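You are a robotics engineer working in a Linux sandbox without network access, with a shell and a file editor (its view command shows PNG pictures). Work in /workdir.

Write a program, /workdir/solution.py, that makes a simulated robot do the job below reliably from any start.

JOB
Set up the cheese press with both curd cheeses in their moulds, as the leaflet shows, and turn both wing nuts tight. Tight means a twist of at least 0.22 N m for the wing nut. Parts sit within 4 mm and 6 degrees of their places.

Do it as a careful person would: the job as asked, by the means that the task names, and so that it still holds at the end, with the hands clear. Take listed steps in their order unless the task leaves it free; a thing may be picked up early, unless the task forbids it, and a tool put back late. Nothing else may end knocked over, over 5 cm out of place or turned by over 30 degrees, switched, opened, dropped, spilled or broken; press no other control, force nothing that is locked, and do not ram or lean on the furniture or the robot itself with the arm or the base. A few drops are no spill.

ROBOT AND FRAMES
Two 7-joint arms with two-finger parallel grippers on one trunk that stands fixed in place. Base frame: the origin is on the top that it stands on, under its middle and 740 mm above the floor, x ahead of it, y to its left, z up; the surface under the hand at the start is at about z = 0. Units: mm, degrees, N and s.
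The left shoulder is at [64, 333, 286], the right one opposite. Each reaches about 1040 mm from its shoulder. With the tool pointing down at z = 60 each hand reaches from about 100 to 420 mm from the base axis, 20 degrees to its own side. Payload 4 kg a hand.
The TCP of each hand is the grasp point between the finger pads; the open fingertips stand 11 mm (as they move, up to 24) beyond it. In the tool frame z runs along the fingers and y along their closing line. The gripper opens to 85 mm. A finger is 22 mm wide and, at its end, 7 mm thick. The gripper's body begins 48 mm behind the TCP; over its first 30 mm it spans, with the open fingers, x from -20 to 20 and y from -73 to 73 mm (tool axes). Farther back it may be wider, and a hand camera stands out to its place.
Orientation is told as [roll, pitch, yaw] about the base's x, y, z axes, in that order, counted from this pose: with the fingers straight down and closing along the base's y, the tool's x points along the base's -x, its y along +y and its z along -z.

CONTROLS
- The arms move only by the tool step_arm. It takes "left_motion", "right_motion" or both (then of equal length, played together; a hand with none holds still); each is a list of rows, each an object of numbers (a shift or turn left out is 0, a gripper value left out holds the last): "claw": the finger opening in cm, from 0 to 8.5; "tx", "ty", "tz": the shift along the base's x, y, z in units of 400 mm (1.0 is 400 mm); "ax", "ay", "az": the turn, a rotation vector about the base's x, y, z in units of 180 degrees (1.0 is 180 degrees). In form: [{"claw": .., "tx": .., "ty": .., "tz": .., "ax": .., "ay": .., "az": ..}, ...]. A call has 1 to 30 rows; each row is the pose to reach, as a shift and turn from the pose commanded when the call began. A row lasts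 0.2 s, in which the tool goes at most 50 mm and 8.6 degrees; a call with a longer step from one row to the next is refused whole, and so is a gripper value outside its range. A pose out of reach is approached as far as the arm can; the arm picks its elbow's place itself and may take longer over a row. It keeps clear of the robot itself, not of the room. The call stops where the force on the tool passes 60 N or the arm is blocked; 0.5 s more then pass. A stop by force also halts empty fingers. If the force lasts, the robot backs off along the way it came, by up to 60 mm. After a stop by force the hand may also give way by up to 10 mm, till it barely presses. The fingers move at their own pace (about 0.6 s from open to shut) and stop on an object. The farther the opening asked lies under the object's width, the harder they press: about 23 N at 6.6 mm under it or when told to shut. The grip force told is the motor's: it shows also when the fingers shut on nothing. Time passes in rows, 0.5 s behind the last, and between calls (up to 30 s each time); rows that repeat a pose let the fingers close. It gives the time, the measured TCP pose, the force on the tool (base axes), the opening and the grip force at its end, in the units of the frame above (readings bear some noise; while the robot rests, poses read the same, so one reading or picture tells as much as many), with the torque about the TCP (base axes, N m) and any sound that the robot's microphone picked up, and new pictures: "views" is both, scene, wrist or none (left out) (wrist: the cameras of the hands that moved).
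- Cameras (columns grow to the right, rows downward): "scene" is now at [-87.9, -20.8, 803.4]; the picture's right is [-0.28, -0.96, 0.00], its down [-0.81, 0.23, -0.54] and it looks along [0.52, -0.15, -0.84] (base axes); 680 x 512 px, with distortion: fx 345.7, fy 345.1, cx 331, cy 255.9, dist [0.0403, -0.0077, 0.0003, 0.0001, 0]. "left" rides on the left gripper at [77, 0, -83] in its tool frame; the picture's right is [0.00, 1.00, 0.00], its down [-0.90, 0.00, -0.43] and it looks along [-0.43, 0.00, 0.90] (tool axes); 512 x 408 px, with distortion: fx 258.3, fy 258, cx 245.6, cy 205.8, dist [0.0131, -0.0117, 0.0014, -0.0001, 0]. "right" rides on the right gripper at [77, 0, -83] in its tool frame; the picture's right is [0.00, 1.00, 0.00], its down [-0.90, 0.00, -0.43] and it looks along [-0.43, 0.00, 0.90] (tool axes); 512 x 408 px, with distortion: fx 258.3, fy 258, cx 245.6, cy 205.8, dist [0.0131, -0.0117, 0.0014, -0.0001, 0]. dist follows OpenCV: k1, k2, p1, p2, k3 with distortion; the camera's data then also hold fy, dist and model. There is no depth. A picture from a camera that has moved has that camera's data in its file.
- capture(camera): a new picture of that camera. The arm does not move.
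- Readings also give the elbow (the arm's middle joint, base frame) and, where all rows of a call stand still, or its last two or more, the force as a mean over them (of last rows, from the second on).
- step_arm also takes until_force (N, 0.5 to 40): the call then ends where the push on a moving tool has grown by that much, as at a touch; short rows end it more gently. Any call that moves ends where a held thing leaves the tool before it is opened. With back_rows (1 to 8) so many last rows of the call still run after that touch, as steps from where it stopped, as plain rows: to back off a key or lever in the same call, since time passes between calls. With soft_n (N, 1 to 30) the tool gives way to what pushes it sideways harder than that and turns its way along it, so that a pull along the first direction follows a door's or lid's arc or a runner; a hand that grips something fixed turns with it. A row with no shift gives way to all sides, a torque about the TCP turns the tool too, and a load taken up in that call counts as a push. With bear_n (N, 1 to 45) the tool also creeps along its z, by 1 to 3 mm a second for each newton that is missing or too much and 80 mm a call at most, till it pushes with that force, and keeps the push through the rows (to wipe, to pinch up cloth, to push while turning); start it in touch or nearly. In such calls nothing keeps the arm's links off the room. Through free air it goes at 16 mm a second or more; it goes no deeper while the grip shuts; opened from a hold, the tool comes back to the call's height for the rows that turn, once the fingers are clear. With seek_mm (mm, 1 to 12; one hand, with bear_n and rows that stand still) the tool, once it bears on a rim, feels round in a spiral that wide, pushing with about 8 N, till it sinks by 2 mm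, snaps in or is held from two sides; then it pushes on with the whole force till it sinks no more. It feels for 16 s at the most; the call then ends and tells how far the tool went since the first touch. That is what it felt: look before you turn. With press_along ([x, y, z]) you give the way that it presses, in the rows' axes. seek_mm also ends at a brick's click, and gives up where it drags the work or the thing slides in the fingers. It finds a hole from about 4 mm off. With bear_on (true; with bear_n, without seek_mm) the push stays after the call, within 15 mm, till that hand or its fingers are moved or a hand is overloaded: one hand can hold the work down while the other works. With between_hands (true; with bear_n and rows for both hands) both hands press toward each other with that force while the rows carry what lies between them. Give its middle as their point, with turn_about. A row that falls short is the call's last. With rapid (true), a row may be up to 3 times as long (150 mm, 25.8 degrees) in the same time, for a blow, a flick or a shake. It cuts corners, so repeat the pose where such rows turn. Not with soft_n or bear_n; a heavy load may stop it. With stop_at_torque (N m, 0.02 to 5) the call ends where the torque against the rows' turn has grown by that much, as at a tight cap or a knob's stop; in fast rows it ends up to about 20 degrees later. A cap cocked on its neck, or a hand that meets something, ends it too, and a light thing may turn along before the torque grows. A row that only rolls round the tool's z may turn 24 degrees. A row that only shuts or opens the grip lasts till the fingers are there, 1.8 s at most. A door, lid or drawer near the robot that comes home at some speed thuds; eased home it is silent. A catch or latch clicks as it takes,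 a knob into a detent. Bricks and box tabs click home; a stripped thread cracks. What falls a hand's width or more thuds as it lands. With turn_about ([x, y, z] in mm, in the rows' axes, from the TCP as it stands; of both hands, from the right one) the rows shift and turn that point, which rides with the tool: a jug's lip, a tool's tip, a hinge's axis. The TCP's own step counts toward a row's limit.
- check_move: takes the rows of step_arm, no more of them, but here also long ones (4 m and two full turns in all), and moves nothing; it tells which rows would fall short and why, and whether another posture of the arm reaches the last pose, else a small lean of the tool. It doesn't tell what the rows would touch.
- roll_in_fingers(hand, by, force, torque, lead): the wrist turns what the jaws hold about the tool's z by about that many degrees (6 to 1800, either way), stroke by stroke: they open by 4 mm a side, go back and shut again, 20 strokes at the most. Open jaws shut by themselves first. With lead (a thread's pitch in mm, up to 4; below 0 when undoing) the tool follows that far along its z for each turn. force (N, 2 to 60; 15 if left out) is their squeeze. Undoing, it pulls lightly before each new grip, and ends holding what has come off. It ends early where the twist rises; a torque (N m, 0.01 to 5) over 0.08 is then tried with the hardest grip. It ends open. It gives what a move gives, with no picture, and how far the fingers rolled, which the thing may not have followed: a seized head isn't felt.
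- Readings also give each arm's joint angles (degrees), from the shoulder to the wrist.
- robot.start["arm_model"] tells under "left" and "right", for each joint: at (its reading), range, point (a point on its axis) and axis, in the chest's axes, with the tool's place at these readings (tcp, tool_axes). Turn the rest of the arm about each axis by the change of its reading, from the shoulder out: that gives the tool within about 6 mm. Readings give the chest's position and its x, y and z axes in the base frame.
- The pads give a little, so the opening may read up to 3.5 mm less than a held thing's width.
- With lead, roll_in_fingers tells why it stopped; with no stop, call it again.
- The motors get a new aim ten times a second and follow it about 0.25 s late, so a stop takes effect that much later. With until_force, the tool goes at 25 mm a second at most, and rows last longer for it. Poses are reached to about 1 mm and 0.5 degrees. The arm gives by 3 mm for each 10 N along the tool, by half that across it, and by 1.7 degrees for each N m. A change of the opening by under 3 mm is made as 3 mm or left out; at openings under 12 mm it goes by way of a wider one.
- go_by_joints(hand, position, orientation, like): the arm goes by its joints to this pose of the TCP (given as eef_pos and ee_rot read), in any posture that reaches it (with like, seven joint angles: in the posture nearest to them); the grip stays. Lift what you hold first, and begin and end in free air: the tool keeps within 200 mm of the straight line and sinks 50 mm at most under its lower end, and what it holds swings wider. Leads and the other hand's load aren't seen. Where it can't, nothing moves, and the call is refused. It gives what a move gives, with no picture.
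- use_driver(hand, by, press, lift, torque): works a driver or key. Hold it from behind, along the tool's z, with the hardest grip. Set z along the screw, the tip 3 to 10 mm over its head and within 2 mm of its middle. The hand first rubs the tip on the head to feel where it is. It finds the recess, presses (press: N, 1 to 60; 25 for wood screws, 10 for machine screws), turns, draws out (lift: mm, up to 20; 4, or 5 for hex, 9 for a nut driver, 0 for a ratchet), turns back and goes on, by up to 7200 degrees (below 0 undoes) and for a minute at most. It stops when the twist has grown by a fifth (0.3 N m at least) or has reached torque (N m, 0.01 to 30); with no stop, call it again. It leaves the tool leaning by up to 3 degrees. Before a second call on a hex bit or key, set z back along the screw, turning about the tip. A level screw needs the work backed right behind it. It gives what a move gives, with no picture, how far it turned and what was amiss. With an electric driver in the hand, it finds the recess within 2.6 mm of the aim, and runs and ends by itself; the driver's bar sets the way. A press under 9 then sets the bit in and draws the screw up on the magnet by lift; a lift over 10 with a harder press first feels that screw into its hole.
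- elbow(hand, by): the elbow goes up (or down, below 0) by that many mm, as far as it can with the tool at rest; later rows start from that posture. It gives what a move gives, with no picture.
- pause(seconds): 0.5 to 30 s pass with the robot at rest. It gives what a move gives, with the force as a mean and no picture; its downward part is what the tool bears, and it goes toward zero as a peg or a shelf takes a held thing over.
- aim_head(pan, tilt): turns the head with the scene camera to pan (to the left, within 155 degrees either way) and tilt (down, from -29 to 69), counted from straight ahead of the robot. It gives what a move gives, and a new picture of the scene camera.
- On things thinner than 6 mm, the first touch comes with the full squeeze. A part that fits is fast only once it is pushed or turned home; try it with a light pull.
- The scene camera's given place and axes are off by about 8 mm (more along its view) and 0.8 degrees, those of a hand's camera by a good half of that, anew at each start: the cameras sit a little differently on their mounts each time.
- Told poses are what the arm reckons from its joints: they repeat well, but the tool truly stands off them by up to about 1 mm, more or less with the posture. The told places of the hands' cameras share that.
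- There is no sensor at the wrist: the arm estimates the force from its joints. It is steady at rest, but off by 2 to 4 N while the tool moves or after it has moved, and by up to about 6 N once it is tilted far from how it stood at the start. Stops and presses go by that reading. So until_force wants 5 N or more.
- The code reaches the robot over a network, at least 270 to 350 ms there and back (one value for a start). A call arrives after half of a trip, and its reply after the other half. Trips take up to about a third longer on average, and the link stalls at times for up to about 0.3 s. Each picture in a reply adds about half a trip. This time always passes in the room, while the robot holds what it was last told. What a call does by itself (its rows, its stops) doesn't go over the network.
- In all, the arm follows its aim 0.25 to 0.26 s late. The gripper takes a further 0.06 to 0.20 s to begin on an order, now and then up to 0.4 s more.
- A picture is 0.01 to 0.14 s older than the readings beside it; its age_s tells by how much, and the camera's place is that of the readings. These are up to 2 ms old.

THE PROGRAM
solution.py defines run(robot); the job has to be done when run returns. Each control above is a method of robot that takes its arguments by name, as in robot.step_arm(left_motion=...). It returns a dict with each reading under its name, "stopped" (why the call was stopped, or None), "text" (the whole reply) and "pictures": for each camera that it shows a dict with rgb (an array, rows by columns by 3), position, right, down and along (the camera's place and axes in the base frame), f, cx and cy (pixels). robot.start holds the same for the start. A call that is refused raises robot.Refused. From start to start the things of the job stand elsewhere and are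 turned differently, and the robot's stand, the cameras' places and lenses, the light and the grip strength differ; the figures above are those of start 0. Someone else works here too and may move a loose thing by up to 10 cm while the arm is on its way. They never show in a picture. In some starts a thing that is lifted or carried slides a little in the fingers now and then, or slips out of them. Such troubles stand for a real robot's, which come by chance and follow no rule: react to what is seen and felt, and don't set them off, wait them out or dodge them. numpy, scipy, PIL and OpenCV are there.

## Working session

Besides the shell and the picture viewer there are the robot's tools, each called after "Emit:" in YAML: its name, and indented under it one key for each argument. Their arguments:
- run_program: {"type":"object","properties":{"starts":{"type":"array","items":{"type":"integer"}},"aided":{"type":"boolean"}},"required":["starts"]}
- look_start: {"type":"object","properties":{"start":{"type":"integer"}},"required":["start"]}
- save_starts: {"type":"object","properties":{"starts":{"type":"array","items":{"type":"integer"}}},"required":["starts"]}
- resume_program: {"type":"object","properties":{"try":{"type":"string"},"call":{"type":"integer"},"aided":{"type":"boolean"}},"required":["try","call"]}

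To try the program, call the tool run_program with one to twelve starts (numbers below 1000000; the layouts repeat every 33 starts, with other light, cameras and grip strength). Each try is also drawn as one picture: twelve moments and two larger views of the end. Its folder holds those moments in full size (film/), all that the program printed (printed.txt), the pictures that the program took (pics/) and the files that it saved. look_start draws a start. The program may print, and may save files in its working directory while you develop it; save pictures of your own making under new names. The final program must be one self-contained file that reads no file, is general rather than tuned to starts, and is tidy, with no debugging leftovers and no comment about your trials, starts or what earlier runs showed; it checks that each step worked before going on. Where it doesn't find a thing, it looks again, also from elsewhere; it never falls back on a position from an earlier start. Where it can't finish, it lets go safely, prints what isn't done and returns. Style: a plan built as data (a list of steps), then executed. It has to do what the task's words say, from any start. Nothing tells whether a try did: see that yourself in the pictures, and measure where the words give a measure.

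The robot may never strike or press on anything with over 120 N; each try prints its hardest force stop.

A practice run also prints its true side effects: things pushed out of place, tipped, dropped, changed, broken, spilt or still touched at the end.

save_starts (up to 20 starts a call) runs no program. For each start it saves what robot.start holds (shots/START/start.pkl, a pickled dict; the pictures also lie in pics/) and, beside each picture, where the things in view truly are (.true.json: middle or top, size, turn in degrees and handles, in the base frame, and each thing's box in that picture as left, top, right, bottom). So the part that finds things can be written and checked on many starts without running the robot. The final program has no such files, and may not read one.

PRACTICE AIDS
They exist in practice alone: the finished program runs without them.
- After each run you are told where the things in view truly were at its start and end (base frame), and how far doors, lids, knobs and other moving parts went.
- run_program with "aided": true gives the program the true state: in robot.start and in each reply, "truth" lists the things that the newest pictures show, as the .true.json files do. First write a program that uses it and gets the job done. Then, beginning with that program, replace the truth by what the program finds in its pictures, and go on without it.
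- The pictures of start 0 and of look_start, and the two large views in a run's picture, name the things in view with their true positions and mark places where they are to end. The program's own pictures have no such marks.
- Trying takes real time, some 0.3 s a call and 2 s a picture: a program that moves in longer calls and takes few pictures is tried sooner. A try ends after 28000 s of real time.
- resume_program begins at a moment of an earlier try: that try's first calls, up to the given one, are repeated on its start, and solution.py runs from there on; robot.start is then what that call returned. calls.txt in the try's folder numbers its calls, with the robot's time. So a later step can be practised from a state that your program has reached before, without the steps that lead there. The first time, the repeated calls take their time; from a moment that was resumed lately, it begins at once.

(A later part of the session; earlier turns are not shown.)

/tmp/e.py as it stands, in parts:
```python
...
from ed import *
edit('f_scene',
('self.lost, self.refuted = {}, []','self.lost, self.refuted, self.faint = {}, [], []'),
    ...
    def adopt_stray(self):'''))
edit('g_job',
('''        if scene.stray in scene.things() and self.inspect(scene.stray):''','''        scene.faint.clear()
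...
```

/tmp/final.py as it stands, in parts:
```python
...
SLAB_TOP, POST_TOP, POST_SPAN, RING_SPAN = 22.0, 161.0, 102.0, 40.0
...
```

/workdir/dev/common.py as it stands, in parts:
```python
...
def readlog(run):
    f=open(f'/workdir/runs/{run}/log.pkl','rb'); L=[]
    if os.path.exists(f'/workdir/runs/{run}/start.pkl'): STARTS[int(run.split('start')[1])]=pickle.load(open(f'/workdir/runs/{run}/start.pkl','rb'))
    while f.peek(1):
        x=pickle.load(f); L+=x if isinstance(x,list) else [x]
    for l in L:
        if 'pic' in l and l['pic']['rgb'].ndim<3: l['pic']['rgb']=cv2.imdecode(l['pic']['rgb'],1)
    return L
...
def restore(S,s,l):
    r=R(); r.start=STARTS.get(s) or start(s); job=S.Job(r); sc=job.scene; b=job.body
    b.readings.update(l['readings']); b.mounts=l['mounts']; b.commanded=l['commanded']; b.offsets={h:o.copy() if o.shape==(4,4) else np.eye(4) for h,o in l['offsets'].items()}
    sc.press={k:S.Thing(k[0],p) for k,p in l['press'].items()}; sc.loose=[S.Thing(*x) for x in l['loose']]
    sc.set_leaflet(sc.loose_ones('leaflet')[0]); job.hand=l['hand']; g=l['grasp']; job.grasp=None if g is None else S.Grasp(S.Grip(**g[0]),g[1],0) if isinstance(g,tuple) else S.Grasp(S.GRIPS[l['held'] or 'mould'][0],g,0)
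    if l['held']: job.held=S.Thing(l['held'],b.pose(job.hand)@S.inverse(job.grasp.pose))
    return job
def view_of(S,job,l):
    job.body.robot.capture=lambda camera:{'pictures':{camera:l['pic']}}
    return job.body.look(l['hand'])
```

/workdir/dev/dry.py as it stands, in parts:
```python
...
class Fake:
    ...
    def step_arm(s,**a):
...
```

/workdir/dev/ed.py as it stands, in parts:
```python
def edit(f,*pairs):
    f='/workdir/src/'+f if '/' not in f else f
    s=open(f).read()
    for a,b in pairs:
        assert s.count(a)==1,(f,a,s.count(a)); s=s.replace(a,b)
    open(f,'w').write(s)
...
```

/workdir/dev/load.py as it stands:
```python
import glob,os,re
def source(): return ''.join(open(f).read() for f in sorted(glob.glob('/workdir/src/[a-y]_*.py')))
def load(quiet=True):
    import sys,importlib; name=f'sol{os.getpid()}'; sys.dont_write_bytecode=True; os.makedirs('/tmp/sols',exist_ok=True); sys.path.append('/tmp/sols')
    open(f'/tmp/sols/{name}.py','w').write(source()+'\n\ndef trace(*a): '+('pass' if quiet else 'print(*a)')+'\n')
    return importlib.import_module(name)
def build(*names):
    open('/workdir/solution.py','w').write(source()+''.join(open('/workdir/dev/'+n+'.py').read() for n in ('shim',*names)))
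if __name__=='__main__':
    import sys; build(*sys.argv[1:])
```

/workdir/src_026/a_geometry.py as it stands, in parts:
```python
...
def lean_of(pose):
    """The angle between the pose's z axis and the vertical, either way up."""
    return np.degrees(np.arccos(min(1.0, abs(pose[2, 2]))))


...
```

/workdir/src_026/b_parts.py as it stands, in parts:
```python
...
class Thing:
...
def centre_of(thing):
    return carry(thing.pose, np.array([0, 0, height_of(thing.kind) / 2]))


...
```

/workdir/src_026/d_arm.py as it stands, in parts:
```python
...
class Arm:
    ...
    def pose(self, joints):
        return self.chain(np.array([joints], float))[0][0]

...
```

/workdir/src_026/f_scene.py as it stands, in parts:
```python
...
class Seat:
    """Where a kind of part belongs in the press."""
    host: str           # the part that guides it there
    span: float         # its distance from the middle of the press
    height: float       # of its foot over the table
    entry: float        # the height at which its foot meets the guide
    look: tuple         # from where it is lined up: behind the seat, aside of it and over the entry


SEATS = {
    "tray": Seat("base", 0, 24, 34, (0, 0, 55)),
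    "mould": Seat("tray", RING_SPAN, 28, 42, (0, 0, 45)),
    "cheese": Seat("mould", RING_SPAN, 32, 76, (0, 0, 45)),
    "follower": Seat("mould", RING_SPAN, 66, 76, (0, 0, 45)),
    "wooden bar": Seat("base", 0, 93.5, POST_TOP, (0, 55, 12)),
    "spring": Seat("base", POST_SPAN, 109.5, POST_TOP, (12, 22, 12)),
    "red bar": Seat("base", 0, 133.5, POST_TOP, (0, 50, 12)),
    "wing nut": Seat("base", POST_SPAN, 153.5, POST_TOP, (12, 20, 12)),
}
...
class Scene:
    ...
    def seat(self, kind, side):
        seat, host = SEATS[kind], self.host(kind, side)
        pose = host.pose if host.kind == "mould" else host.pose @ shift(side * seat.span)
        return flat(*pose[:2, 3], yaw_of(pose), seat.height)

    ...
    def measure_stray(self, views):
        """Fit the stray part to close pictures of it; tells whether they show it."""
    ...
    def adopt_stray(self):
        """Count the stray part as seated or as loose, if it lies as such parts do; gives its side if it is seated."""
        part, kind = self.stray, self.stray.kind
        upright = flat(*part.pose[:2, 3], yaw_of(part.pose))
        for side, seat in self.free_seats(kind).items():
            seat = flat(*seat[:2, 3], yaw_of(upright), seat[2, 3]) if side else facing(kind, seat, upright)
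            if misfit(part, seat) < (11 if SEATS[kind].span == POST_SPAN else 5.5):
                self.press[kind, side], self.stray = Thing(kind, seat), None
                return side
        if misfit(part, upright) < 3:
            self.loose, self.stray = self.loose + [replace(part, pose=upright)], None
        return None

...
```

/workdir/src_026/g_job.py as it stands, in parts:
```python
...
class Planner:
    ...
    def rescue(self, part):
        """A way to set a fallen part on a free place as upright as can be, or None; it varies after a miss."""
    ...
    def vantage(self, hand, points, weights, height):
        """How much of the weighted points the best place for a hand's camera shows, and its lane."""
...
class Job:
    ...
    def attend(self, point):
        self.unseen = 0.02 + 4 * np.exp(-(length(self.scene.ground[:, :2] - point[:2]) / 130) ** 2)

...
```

```bash
cd /workdir/dev; sed -i "s/edit('f_scene'/edit('f_scene.py'/; s/edit('g_job'/edit('g_job.py'/" /tmp/e.py; python3 /tmp/e.py; diff -r ../src ../src_026 | grep -c '^[<>]'; sed -n '100,112p' ../runs/024_start128/calls.txt; sed -n '238,260p' ../runs/024_start128/trace.txt | cut -c1-140; cat ../src/d_arm.py ../src/e_motion.py | sed -n '/^class Body/,/^class [A-Z]/p' | head -150
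```

```text
22
100 329.1 s step_arm
101 336.9 s go_by_joints
102 338.7 s go_by_joints
103 339.1 s capture
104 344.9 s step_arm
105 345.3 s capture
106 347.9 s step_arm
107 349.8 s step_arm
108 352.0 s step_arm
109 352.4 s capture
110 355.7 s go_by_joints
111 357.2 s go_by_joints
112 357.5 s capture
327 picture 32 call 99
327   seated mould 0.72 0.07 [-0.14 -0.34  0.06 -0.06  0.05  0.  ] 0.01
329 STEP set the first cheese in its place call 100
329 FETCH cheese -1 left 3.61 [407.56 -90.35  -0.03] 0.00 (0, 0, 0) False
337   swing left 1.69 6.11 [  8.  12.  -1. -17.   1.   5. -11.] miss [-1.  0. -2. -0.  1.  0. -1.] 1.05
339   swing left 1.80 0.00 [ 10.  16.   3. -10.  -1.  -6. -10.] miss [ 0.  0.  0. -0.  0.  0. -0.] 0.71
339 picture 33 call 103
339   sight cheese 0.71 [ 0.44 -0.2   0.  ] 0.00
339   sight cheese 0.71 [ 0.01 -0.   -0.  ] 0.00
339   sight wing nut 0.60 [ 0.45 -0.39 -0.01] 0.00
339   sight cheese 0.69 [-0.26  0.23  0.01] 0.00
339   sight board 0.70 [-0.   -0.48 -0.04] 0.00
339     candidate board [ 156.62 -111.16    0.  ] 0.63 0.67
339     candidate board [ 218.18 -114.81   -0.01] 0.27 0.63
339     candidate board [218.41   7.59  -0.02] 0.07 0.52
345 picture 34 call 105
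345   sight cheese 0.58 [-0.26 -0.2  -0.08] 0.00
348   lower None -0.49 [ 0.6 -0.6 -0.3]
350   closed 50.80 5.20
352 picture 35 call 109
352   held cheese [0.43 0.36] 0.00 [-0.36  0.05 -0.19 -0.02  0.02  0.  ]
356   swing left 2.89 0.81 [ -9. -29.   1.  30.  -0.  -1.   6.] miss [ 1. -0.  1.  0. -0. -0.  0.] 0.85
357   swing left 1.50 0.00 [-7. -8.  3. 10. -0. -2.  6.] miss [ 4. -0.  4.  0. -0. -0.  1.] 0.53
class Body:
    """The robot's controls in terms of poses, with its latest readings.

    The told place of a hand's camera lies a little off the commanded pose, by an amount that
    changes with the posture; poses are kept in the camera's reckoning, in which things are measured.
    """

    def __init__(self, robot):
        self.robot, self.readings = robot, dict(robot.start)
        chest = shift(*robot.start["chest position"])
        chest[:3, :3] = np.transpose(robot.start["chest axes"])
        self.arms = {hand: Arm(robot.start["arm_model"][hand], chest) for hand in HANDS}
        self.mounts = {hand: np.eye(4) for hand in HANDS}
        self.offsets = {hand: np.eye(4) for hand in HANDS}
        self.looked_from = np.eye(4)
        self.commanded = {hand: self.reading(hand) for hand in HANDS}

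    def call(self, control, **arguments):
        reply = getattr(self.robot, control)(**arguments)
        self.readings.update(reply)
        return reply

    def reading(self, hand):
        pose = shift(*self.readings[hand + "_eef_pos"])
        pose[:3, :3] = Rotation.from_euler("xyz", self.readings[hand + "_ee_rot"], degrees=True).as_matrix()
        return pose @ DOWN

    def pose(self, hand):
        return self.offsets[hand] @ self.reading(hand)

    def aim(self, hand):
        return self.offsets[hand] @ self.commanded[hand]

    def joints(self, hand):
        return np.array(self.readings[hand + "_joint angles"], float)

    def opening(self, hand):
        return float(np.clip(self.readings[hand + "_width"], 0, WIDE_OPEN))

    def squeeze(self, hand):
        return self.readings[hand + "_grasp_force"]

    def force(self, hand):
        return np.array(self.readings[hand + "_ft_force"], float)

    def twist(self, hand):
        """The torque against a clockwise turn of a hand that points down."""
        return self.readings[hand + "_moment"][2]

    def solids(self, hand, joints=None):
        arm, joints = self.arms[hand], self.joints(hand) if joints is None else joints
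        pose = arm.pose(joints)
        return arm.column + arm.links(joints) + [solid.moved(pose) for solid in hand_solids(round(self.opening(hand)))]

    def overview(self):
        view = View(self.call("capture", camera="scene")["pictures"]["scene"])
        view.screens = self.solids("left") + self.solids("right") + MAST[:3]
        return view

    def look(self, hand):
        view = View(self.call("capture", camera=hand)["pictures"][hand], self.mounts[hand])
        view.tool = view.told @ inverse(CAMERA)
        share = 0.6 if length(difference(self.looked_from, view.tool)) < 70 else 1.0
        self.offsets[hand][:3, 3] += share * (view.tool - self.aim(hand))[:3, 3]
        self.looked_from = view.tool
        fingers = [solid for solid in hand_solids(round(self.opening(hand))) if solid.place[0, 3] < 30]
        view.screens = [solid.moved(view.tool) for solid in fingers] + self.solids(other(hand)) + MAST
        return view

    def play(self, hand, poses, openings=None, **options):
        """One call through the poses; a guarded one returns why it was stopped, if it was."""
        start, scale = self.aim(hand), np.repeat([400, 180], 3)
        rows = [dict(zip(("tx", "ty", "tz", "ax", "ay", "az"), (difference(start, pose) / scale).tolist()))
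                for pose in poses]
        for row, opening in zip(rows, openings or ()):
            row["claw"] = float(opening) / 10
        stopped = self.call("step_arm", **{hand + "_motion": rows}, **options)["stopped"]
        reached = poses[-1]
        if "bear_n" in options:
            reached = self.pose(hand)
        elif stopped:
            passed = [start] + [pose for a, b in zip([start, *poses], poses) for pose in line(a, b, 0.2, 0.3)]
            reached = min(passed, key=lambda pose: length(difference(pose, self.pose(hand))))
        self.commanded[hand] = inverse(self.offsets[hand]) @ reached
        if stopped and not options:
            raise Trouble(f"the {hand} arm was stopped: {stopped}")
        return stopped

    def glide(self, hand, *targets, step=30.0, opening=None, **options):
        """Take the tool along straight lines through the targets, by `step` a row on each."""
        poses = [self.aim(hand)]
        for target, stride in zip(targets, np.broadcast_to(step, len(targets))):
            poses += line(poses[-1], target, stride)
        for row in range(1, len(poses), 30):
            stopped = self.play(hand, poses[row:row + 30], None if opening is None else [opening], **options)
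            if stopped:
                return stopped
        return None

    def set_fingers(self, hand, opening):
        self.play(hand, [self.aim(hand)] * 3, [opening])

    def swing(self, hand, joints, splits=2):
        """Go straight through joint space, in halves where the robot refuses that way or would take another.

        It takes a way of its own where the tool would bow or sag far from the straight line.
        """
        tools = self.arms[hand].chain(np.linspace(self.joints(hand), joints, 13))[0]
        points, middle = tools[:, :3, 3], (self.joints(hand) + joints) / 2
        if (length(points - np.linspace(points[0], points[-1], len(points))).max() > 110
                or points[:, 2].min() < points[[0, -1], 2].min() - 25):
            self.swing(hand, middle, splits)
            self.swing(hand, joints, splits)
            return
        angles = Rotation.from_matrix((tools[-1] @ DOWN)[:3, :3]).as_euler("xyz", degrees=True)
        try:
            stopped = self.call("go_by_joints", hand=hand, position=points[-1].tolist(),
                                orientation=angles.tolist(), like=joints.tolist())["stopped"]
        except self.robot.Refused:
            if not splits:
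                raise
            self.swing(hand, middle, splits - 1)
            self.swing(hand, joints, splits - 1)
            return
        self.commanded[hand] = self.reading(hand) if stopped else tools[-1]
        if stopped:
            raise Trouble(f"the {hand} arm was stopped: {stopped}")
```

```bash
cd /workdir; cat > solution.py <<'E'
def run(robot):
    for claw in (4.6, 0.0, 6.5):
        r = robot.step_arm(left_motion=[{"claw": claw}] * 8)
        print(claw, r["left_width"], r["left_grasp_force"])
    robot.step_arm(left_motion=[{"tz": 0.05 * i} for i in range(1, 8)])
E
```

```text
(no output)
```

Emit:
resume_program:
  try: "024_start128"
  call: 107
  aided: true

```text
start 128: the program ran to its end; ended at 360 s after 4 calls; force stops 0; side effects: none; picture: runs/027_start128/film.png
truly, at the start (base frame, mm): cheese press base middle [338.0, 149.0, 80.0], turned -51.0 degrees; whey tray middle [448.0, 311.0, 9.0], turned 147.0 degrees; wooden press bar middle [250.0, -205.0, 8.0], turned 35.0 degrees; red top bar middle [230.0, -370.0, 6.0], turned 56.0 degrees; cheese mould middle [724.0, 120.0, 24.0], turned -170.0 degrees; curd cheese middle [408.0, -91.0, 17.0], turned -49.0 degrees; wooden follower middle [592.0, 321.0, 14.0], turned -37.0 degrees; press spring middle [226.0, -6.0, 12.0], turned 166.0 degrees; cheese mould middle [592.0, 153.0, 24.0], turned -3.0 degrees; curd cheese middle [212.0, -99.0, 27.0], turned -103.0 degrees; wooden follower middle [765.0, 286.0, 14.0], turned -62.0 degrees; press spring middle [166.0, 42.0, 12.0], turned -158.0 degrees; wing nut middle [479.0, -6.0, 9.0], turned 85.0 degrees; wing nut middle [566.0, 459.0, 9.0], turned -49.0 degrees; cheese press leaflet middle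 [570.0, -181.0, 133.0], turned -142.0 degrees; curd board middle [153.0, -110.0, 5.0], turned -140.0 degrees
truly, at the end (base frame, mm): cheese press base middle [338.0, 149.0, 80.0], turned -51.0 degrees; whey tray middle [338.0, 149.0, 33.0], turned 129.0 degrees; wooden press bar middle [250.0, -205.0, 8.0], turned 35.0 degrees; red top bar middle [230.0, -370.0, 6.0], turned 56.0 degrees; cheese mould middle [363.0, 118.0, 52.0], turned 169.0 degrees; curd cheese middle [408.0, -91.0, 17.0], turned -49.0 degrees; wooden follower middle [592.0, 321.0, 14.0], turned -37.0 degrees; press spring middle [226.0, -6.0, 12.0], turned 166.0 degrees; cheese mould middle [313.0, 180.0, 52.0], turned -24.0 degrees; curd cheese middle [212.0, -99.0, 27.0], turned -103.0 degrees; wooden follower middle [765.0, 286.0, 14.0], turned -62.0 degrees; press spring middle [166.0, 42.0, 12.0], turned -158.0 degrees; wing nut middle [479.0, -6.0, 9.0], turned 85.0 degrees; wing nut middle [566.0, 459.0, 9.0], turned -49.0 degrees; cheese press leaflet middle [570.0, -181.0, 133.0], turned -142.0 degrees; curd board middle [153.0, -110.0, 5.0], turned -140.0 degrees
4.6 50.4 12.6
0.0 50.0 34.3
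6.5 64.8 0.2
```

```bash
cd /workdir/dev; cat > /tmp/q.py <<'E'
import sys; sys.path.insert(0,'/workdir/dev')
from common import *; from load import load; import time
S=load(); run='026_start125'; L=readlog(run); s=125
vs=[]
for l in L:
    if round(l['readings']['time']) in (668,674):
        job=restore(S,s,l); vs.append(view_of(S,job,l))
sc=job.scene; sc.stray=S.Thing('cheese',sc.seat('cheese',-1),0)
print(sc.measure_stray(vs),[m for m,_ in sc.faint]); print(sc.settle_for_faint(),S.centre_of(sc.stray),S.lean_of(sc.stray.pose)); print(sc.adopt_stray())
p=job.planner.rescue(sc.stray); print(p and (p.hand,p.cost,p.grasp.grip.width,S.lean_of(p.lane.tools[-1])))
job.attend(sc.stray.pose[:3,3]); print(job.planner.vantage('left',sc.ground,job.unseen,230)[0])
E
python3 /tmp/q.py 2>&1 | tail; python3 load.py drops4; python3 -c "import ast;ast.parse(open('/workdir/solution.py').read())"; tail -3 ../solution.py
```

```text
False [np.float64(0.517915680366678)]
True [349.36862289  90.16224584  85.41394994] 57.15046944484335
None
('right', np.float64(11.744062065670711), 51, np.float64(40.00000000000001))
76.6979977780993
        if st.action==Job.put: out+=[Step('drill '+st.arguments[0],drill,st.arguments)]*ODDS.get(st.arguments[0],0)
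        out.append(st)
    return out
```

Emit:
run_program:
  starts: [125,127]
  aided: true

```text
start 125: the program ran to its end; ended at 2511 s after 749 calls; force stops 0; side effects: gal curd0 was dropped, not set down; gal curd1 was dropped, not set down; gal yoke was dropped, not set down; picture: runs/028_start125/film.png
truly, at the start (base frame, mm): cheese press base middle [378.0, 117.0, 80.0], turned -135.0 degrees; whey tray middle [724.0, 339.0, 9.0], turned -128.0 degrees; wooden press bar middle [197.0, -162.0, 8.0], turned 41.0 degrees; red top bar middle [251.0, -221.0, 6.0], turned -146.0 degrees; cheese mould middle [429.0, 414.0, 24.0], turned 57.0 degrees; curd cheese middle [435.0, -41.0, 17.0], turned -101.0 degrees; wooden follower middle [388.0, 312.0, 14.0], turned -79.0 degrees; press spring middle [-32.0, -191.0, 12.0], turned -73.0 degrees; cheese mould middle [802.0, 152.0, 24.0], turned -35.0 degrees; curd cheese middle [123.0, -118.0, 27.0], turned -115.0 degrees; wooden follower middle [529.0, 220.0, 14.0], turned -135.0 degrees; press spring middle [223.0, 247.0, 12.0], turned -59.0 degrees; wing nut middle [612.0, 474.0, 9.0], turned -95.0 degrees; wing nut middle [518.0, 85.0, 9.0], turned -37.0 degrees; cheese press leaflet middle [592.0, -101.0, 133.0], turned -134.0 degrees; curd board middle [119.0, -58.0, 5.0], turned -119.0 degrees
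truly, at the end (base frame, mm): cheese press base middle [377.0, 118.0, 80.0], turned -135.0 degrees; whey tray middle [378.0, 118.0, 33.0], turned 44.0 degrees; wooden press bar middle [377.0, 119.0, 102.0], turned 45.0 degrees; red top bar middle [377.0, 118.0, 140.0], turned -136.0 degrees; cheese mould middle [350.0, 92.0, 52.0], turned -168.0 degrees; wooden follower middle [406.0, 146.0, 80.0], turned -100.0 degrees; cheese mould middle [407.0, 147.0, 52.0], turned 97.0 degrees; wooden follower middle [350.0, 91.0, 80.0], turned -163.0 degrees; wing nut middle [305.0, 46.0, 156.0], turned 169.0 degrees; wing nut middle [450.0, 189.0, 154.0], turned 75.0 degrees
drill cheese: the cheese is not where it was
drill cheese: no hand can take the cheese as it lies
drill cheese: no hand can take the cheese as it lies
drill cheese: no hand can take the cheese as it lies
drill wooden bar: the left arm was stopped: stopped in row 7 (left hand): the held thing left the tool; the commanded pose is now the measured one
set the first spring in its place: the left arm was stopped: stopped (left hand): the held thing left the tool; the commanded pose is now the measured one
The press is set up and both wing nuts are tight.

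start 127: the program ran to its end; ended at 3262 s after 934 calls; force stops 0; side effects: gal yoke was dropped, not set down; gal curd0 was dropped, not set down; gal curd1 was dropped, not set down; gal press bar was dropped, not set down; picture: runs/028_start127/film.png
truly, at the start (base frame, mm): cheese press base middle [493.0, -5.0, 80.0], turned 73.0 degrees; whey tray middle [282.0, 84.0, 9.0], turned -123.0 degrees; wooden press bar middle [265.0, -412.0, 8.0], turned 74.0 degrees; red top bar middle [643.0, -369.0, 6.0], turned -60.0 degrees; cheese mould middle [516.0, 230.0, 24.0], turned 73.0 degrees; curd cheese middle [287.0, -213.0, 17.0], turned 127.0 degrees; wooden follower middle [239.0, 244.0, 14.0], turned 23.0 degrees; press spring middle [449.0, -472.0, 12.0], turned 39.0 degrees; cheese mould middle [503.0, 352.0, 24.0], turned -93.0 degrees; curd cheese middle [444.0, -406.0, 17.0], turned -105.0 degrees; wooden follower middle [609.0, 428.0, 14.0], turned 98.0 degrees; press spring middle [256.0, -104.0, 12.0], turned 50.0 degrees; wing nut middle [562.0, 360.0, 9.0], turned 87.0 degrees; wing nut middle [462.0, 475.0, 9.0], turned 98.0 degrees; curd board middle [400.0, -265.0, 5.0], turned -90.0 degrees; cheese press leaflet middle [740.0, -8.0, 133.0], turned -92.0 degrees
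truly, at the end (base frame, mm): cheese press base middle [494.0, -4.0, 80.0], turned 73.0 degrees; whey tray middle [494.0, -4.0, 33.0], turned -108.0 degrees; wooden press bar middle [494.0, -4.0, 102.0], turned 73.0 degrees; red top bar middle [494.0, -4.0, 139.0], turned 72.0 degrees; cheese mould middle [506.0, 33.0, 52.0], turned 13.0 degrees; wooden follower middle [506.0, 34.0, 80.0], turned -41.0 degrees; press spring middle [464.0, -100.0, 121.0], turned 87.0 degrees; cheese mould middle [482.0, -43.0, 52.0], turned 33.0 degrees; wooden follower middle [481.0, -44.0, 79.0], turned 26.0 degrees; press spring middle [524.0, 92.0, 122.0], turned -167.0 degrees; wing nut middle [524.0, 93.0, 155.0], turned 162.0 degrees; wing nut middle [463.0, -102.0, 154.0], turned 2.0 degrees
drill mould: the mould is not where it was
set the first cheese in its place: the left arm was stopped: stopped in row 3 (left hand): the held thing left the tool; the commanded pose is now the measured one
set the wooden bar in its place: the wooden bar cannot be brought to its seat
drill wing nut: no hand can take the wing nut as it lies
The press is set up and both wing nuts are tight.
```

```bash
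cd /workdir; f=runs/028_start125/trace.txt; n=$(grep -n 'no hand can take' $f | head -1 | cut -d: -f1); sed -n "$((n-40)),$((n+90))p" $f | grep -v 'candidate\|picture\|  sight\|  press\|look at\|swing' | cut -c1-200; echo ------; f=runs/028_start127/trace.txt; n=$(grep -n 'no hand can take' $f | head -1 | cut -d: -f1); sed -n "$((n-25)),$((n+50))p" $f | grep -v 'candidate\|picture\|  sight\|  press\|look at\|swing' | cut -c1-200; echo -----;  n=$(grep -n 'cannot be brought' $f | head -1 | cut -d: -f1); sed -n "$((n-150)),$((n+50))p" $f | grep  'FETCH\|RESCUE\|TROUBLE\|DROP\|STEP\|stray\|truly  *\[' | cut -c1-200
```

```text
546   truly held [ 0.39  0.68 20.2 ] 0
546   held mould [0.61 0.54] 0.00 [ 0.09  0.32  0.12  0.09  0.03 -0.  ]
552   lower stopped in row 18 (left hand): the force on the tool changed 0.21 [0.7 0.9 0.7]
557   seated mould 0.70 0.12 [ 0.16 -0.    0.13 -0.05 -0.04  0.  ] 0.00
560 STEP drill cheese call 160
560 FETCH cheese -1 left 3.02 [435.57 -40.77  -0.03] 0.00 (0, 0, 0) False
571 TROUBLE drill cheese the cheese is not where it was
577 FETCH cheese -1 left 3.42 [ 122.05 -115.84   10.  ] 0.00 (0, 0, 0) False
590   lower None -0.49 [0.7 0.5 0.6]
592   closed 50.30 8.90
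594   truly held [-0.41  0.22 18.11] 0
594   held cheese [0.61 0.54] 0.00 [-0.48  0.34  0.05 -0.04  0.03 -0.  ]
600 TEXT 176 heard: thud
600 DROP cheese [352.64  89.46 208.77] 0.05
618   stray cheese 0.83 [349.16  90.02  50.23] 6.06
618   truly [350.  91.  49.] 0 error [-0.84 -0.98  1.23]
618   odd None
618 TROUBLE drill cheese no hand can take the cheese as it lies
666   stray cheese 0.77 [347.45  92.66  46.36] 9.40
666   truly [350.  91.  49.] 0 error [-2.55  1.66 -2.64]
666   odd None
666 TROUBLE drill cheese no hand can take the cheese as it lies
724   stray cheese 0.71 [350.76  90.83  47.75] 3.54
724   truly [350.  91.  49.] 0 error [ 0.76 -0.17 -1.25]
724   adopted -1
724   seated cheese 0.70 0.23 [-1.44  0.12  0.19  0.03 -0.06  0.  ] 0.23
724 STEP set the first cheese in its place call 199
724 STEP drill cheese call 199
735 FETCH cheese 1 left 3.31 [374.14 -61.49  -0.01] 0.00 (0, 0, 0) False
752   lower None -0.04 [ 0.4 -0.7 -0.1]
755   closed 50.30 8.30
757   truly held [ 0.51  0.9  19.14] 0
757   held cheese [0.47 0.4 ] 0.00 [-0.32  0.25  0.2   0.06 -0.01 -0.  ]
761 TEXT 210 heard: thud
761 DROP cheese [408.09 144.99 208.92] 0.06
781   stray cheese 0.83 [411.11 143.72  46.73] 3.05
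781   truly [411. 144.  49.] 0 error [ 0.11 -0.28 -2.27]
781   odd None
781 TROUBLE drill cheese no hand can take the cheese as it lies
831   stray cheese 0.70 [411.22 144.47  49.11] 2.49
831   truly [411. 144.  49.] 0 error [0.22 0.47 0.11]
831   adopted 1
831   seated cheese 0.74 0.29 [ 0.98 -1.2   0.51  0.15 -0.06 -0.  ] 0.29
831 STEP set the second cheese in its place call 226
831 STEP drill follower call 226
831 FETCH follower -1 left 3.11 [535.09 218.07   0.05] 0.00 (0, 0, 0) False
852   lower None 0.08 [-0.4 -1.3  1. ]
855   closed 27.50 33.70
857   truly held [ 0.33  1.01 23.13] 0
857   held follower [0.58 0.51] 0.00 [-0.3   0.43 -0.05 -0.06  0.03  0.  ]
862 TEXT 236 heard: thud
862 DROP follower [352.37  88.89 210.03] 0.10
879   stray follower 0.38 [352.64  89.08  61.4 ] 166.31
896   guesses [[  0.81 481.26 -38.11  14.     0.  ]
 [  0.59 408.61 135.03  92.89  18.89]
 [  0.3  133.75  12.17  19.56  55.5 ]
 [  0.29 356.21  97.48  69.72  17.95]]
------
2018   lower None 0.18 [2.2 1.  2.1]
2020   closed 17.90 39.40
2023   truly held [-0.34 -0.6  17.76] 0
2023   held wing nut [0.69 0.62] 0.00 [-0.12  0.51 -0.26  0.07  0.01 -0.07]
2026 TEXT 633 heard: thud
2026 DROP wing nut [545.21 186.17 170.85] 0.03
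2036   guesses [[  0.48 526.96 110.73 121.09  72.83]
 [  0.45 526.41 108.13 112.75  73.23]
 [  0.36 498.91  18.04   7.92  45.  ]
 [  0.18 510.3  135.55   8.7   90.  ]]
2083   stray wing nut 0.38 [503.6   18.41   7.92] 135.00
2083   truly [588. 257.   8.] 133 error [ -84.4  -238.59   -0.08]
2083   odd None
2083 TROUBLE drill wing nut no hand can take the wing nut as it lies
2123   stray wing nut 0.27 [492.11  37.36  74.74] 63.64
2138   guesses [[  0.33 506.06 -49.85   8.7   90.  ]
 [  0.33 506.02 -50.18   8.7   90.  ]
 [  0.22 470.05  51.72  56.85  73.42]]
2164   guesses [[  0.41 528.34   2.49   7.92  45.  ]
 [  0.41 551.65  78.93   8.7   90.  ]
 [  0.4  534.74 -18.29   8.7   90.  ]
 [  0.4  542.14  19.17   8.7   90.  ]]
2221   stray wing nut 0.20 [504.48  35.21   8.7 ] 90.00
2254   stray wing nut 0.25 [579.66  58.55   8.7 ] 90.00
2270   guesses [[   0.38  493.04  -38.38    8.7    90.  ]
 [   0.36  485.54  -81.52    8.7    90.  ]
 [   0.33  466.28 -174.83    8.7    90.  ]
 [   0.33  466.23 -174.98    8.7    90.  ]
 [   0.26  550.46   77.23    8.7    90.  ]
 [   0.25  550.71   96.14    8.5     0.  ]]
-----
1143   stray follower 0.98 [344.78 208.58  14.  ] 0.00
1143   truly [347. 208.  14.] 0 error [-2.22  0.58 -0.  ]
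1143 STEP set the first follower in its place call 347
1143 FETCH follower -1 right 2.52 [344.78 208.58   0.  ] 0.00 (0, 0, 0) False
1179 STEP drill follower call 367
1179 FETCH follower 1 left 3.59 [607.86 427.26   0.07] 0.00 (0, 0, 0) False
1210 DROP follower [479.89 -43.46 209.86] 0.04
1227   stray follower 0.71 [479.76 -44.74  80.39] 0.10
1227   truly [480. -45.  80.] 0 error [-0.24  0.26  0.39]
1227 STEP set the second follower in its place call 388
1227 STEP drill wooden bar call 388
1227 FETCH wooden bar 0 left 3.97 [ 264.26 -411.25   -0.01] 15.00 (-15, 0, 0) False
1262 DROP wooden bar [539.37 -34.79 201.5 ] 14.92
1302   stray wooden bar 1.06 [586.68 -34.47   8.  ] 0.00
1302 STEP set the wooden bar in its place call 407
1329   stray wooden bar 1.06 [586.68 -34.1    8.  ] 0.00
1329 RESCUE wooden bar left -0.45 DRAG 0.00 None [581.24 -54.38]
1381   stray wooden bar 1.08 [578.9  -60.99   8.  ] 0.00
1381   truly [580. -61.   8.] 180 error [-1.1   0.01 -0.  ]
1409   stray wooden bar 1.07 [578.81 -60.95   8.  ] 0.00
1409 RESCUE wooden bar left -0.08 DRAG 0.00 None [573.37 -81.23]
1463   stray wooden bar 1.09 [572.88 -84.24   8.  ] 0.00
1463   truly [574. -84.   8.] 180 error [-1.12 -0.24 -0.  ]
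1490   stray wooden bar 1.08 [573.04 -84.48   8.  ] 0.00
1490 RESCUE wooden bar left 13.76 34 0.00 0.00 [289.65  60.26]
1551   stray wooden bar 1.07 [289.48  60.14   8.  ] 0.00
1551 TROUBLE set the wooden bar in its place the wooden bar cannot be brought to its seat
1559 FETCH wooden bar 0 left 2.01 [289.48  60.14   0.  ] 0.00 (-15, 0, 0) False
1596 STEP drill spring call 478
1596 FETCH spring -1 left 2.41 [ 253.57 -105.17    0.02] 0.00 (0, 0, 0) False
1616 DROP spring [499.99  81.67 201.67] 0.03
1649   stray spring 0.49 [412.02  15.88  10.  ] 90.00
```

```bash
cd /workdir/dev; cat > /tmp/e.py <<'E'
import sys; sys.path.insert(0,'/workdir/dev')
from ed import *
edit('f_scene.py',
('''    look: tuple         # from where it is lined up: behind the seat, aside of it and over the entry
''','''    look: tuple         # from where it is lined up: behind the seat, aside of it and over the entry
    slack: float = 5.5  # how far off its seat a part that has fallen into it may seem to be
'''),
('''32, 76, (0, 0, 45)),''','''32, 76, (0, 0, 45), 9.5),'''),
('''109.5, POST_TOP, (12, 22, 12)),''','''109.5, POST_TOP, (12, 22, 12), 11),'''),
('''153.5, POST_TOP, (12, 20, 12)),''','''153.5, POST_TOP, (12, 20, 12), 11),'''),
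('(11 if SEATS[kind].span == POST_SPAN else 5.5)','SEATS[kind].slack'))
E
python3 /tmp/e.py; cat final.py; python3 final.py; python3 unused.py ../solution.py; wc -l ../solution.py; grep -n 'trace\|pickle\|open(' ../solution.py; sed -n 1,60p ../solution.py; cp ../solution.py ../final_029.py; cp -r ../src ../src_029
```

```text
import load,re,ast
lines=[l for l in load.source().splitlines(True) if not re.match(r'\s*trace\(.*\)\s*$',l)]
text=''.join(lines); ast.parse(text); assert not re.search(r'(?<![.\w])(?<!def )trace\(',text)
import sys; open(sys.argv[1] if len(sys.argv)>1 else '/workdir/solution.py','w').write(text)
2480 lines; over 120: 0 max 120
2480 ../solution.py
611:    def trace(self, poses):
620:        pixels, normals, lengths = self.trace(poses)
627:        pixels, normals, lengths = self.trace(pose)
"""Set up a cheese press as its leaflet shows and turn both wing nuts tight.

Every part is found in the pictures, measured again from close by before it is
gripped, measured in the fingers, set into its place under force guard and
checked there.  Lengths are in mm, angles in degrees, poses are 4 x 4 matrices.
"""
from dataclasses import dataclass, replace
from functools import cached_property, lru_cache
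from itertools import product
from operator import itemgetter

import cv2
import numpy as np
from scipy import ndimage
from scipy.optimize import least_squares
from scipy.sparse.csgraph import dijkstra
from scipy.spatial.transform import Rotation

first = itemgetter(0)


class Trouble(Exception):
    """Something did not go as planned."""


# ------------------------------------------------------------------ poses

def shift(x=0.0, y=0.0, z=0.0):
    pose = np.eye(4)
    pose[:3, 3] = x, y, z
    return pose


def turn(x=0.0, y=0.0, z=0.0):
    """The turn by a rotation vector."""
    pose = np.eye(4)
    pose[:3, :3] = Rotation.from_rotvec([x, y, z], degrees=True).as_matrix()
    return pose


def flat(x, y, yaw=0.0, z=0.0):
    return shift(x, y, z) @ turn(z=yaw)


def inverse(pose):
    return np.linalg.inv(pose)


def carry(pose, points):
    return points @ pose[:3, :3].T + pose[:3, 3]


def nudged(pose, change):
    """The pose shifted and turned about its own origin, along the outer axes."""
    result = turn(*change[3:]) @ pose
    result[:3, 3] = pose[:3, 3] + change[:3]
    return result


def difference(start, end):
```

```bash
cd /workdir; grep -n '#' solution.py | grep -v -- '-----' | cut -c1-150; python3 -m pyflakes solution.py 2>&1 | head
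```

```text
309:    colour: tuple       # brightness, redness and yellowness against the table; None: grey and rich in edges
310:    face: tuple         # length, width and height of the face that shows it; no length: a disc
311:    hint: float = 0.25  # the least likeness of that face over its surroundings
312:    match: float = 0.45  # the least agreement of its outline with the picture
335:    match: float        # the least evidence for it in close pictures
336:    tipping: float      # the tilt from which it is sure to fall upright
337:    lying: tuple        # the tilts at which it rests on a level top
338:    tilts: tuple        # those that it may have where it leans on something
341:    alike: tuple = ()   # the kinds that it could be mistaken for
359:    width: float                # of the part between the pads
360:    asked: float                # the opening asked for; the smaller, the harder the squeeze
361:    tips: float                 # height of the fingertips over the part's foot
362:    spot: tuple = (0, 0, 0)     # where on the part they close, and how they are turned
363:    toll: float = 0.0           # how much less it is liked than the best one
364:    firm: bool = True           # whether it will do for setting the part into the press
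365:    play: float = 18.0          # how much wider than the part the fingers come down
392:PINCHES = {     # for a part that lies anyhow: its width, the opening asked, and the pads' middle with y as their line
410:    range: float = np.inf   # from how far it was last measured
411:    sure: bool = True       # whether a picture has shown it beyond doubt
1092:FOLDS = ((-5, 0, 100, 0, 85), (-25, 0, 95, 0, 110), (5, 0, 60, 0, 112))    # joints 2 to 6 of an arm that is drawn in
1362:    host: str           # the part that guides it there
1363:    span: float         # its distance from the middle of the press
1364:    height: float       # of its foot over the table
1365:    entry: float        # the height at which its foot meets the guide
1366:    look: tuple         # from where it is lined up: behind the seat, aside of it and over the entry
1367:    slack: float = 5.5  # how far off its seat a part that has fallen into it may seem to be
1606:GENTLE_STRENGTH = 25.0  # N: a gripper that is stronger than this is asked for less on a cheese
1607:TIGHT = 0.6     # N m as read: well over what is asked, since the reading is coarse
1613:    pose: np.ndarray    # of the tool, in the part's frame
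1615:    landing: np.ndarray = None  # the pose in which the part is set on the table, if not upright
1616:    taken: np.ndarray = None    # the tool's pose as it was when the fingers shut
1617:    slide: float = 0.0          # how far the part has slid down since
1618:    troubles: int = 0           # how often something went wrong with it
1619:    known: bool = True          # whether the part is upright in the fingers, and seen to be so
1635:PAD_PLACES = list(product(range(-60, 61, 10), (0, -7, 7), (10, 7, 5, 3)))   # lean, shift aside and depth
2438:LAST_STEP = Step("stand clear", Job.stand_clear)   # taken also where the job cannot be finished
python3.13: No module named pyflakes
```

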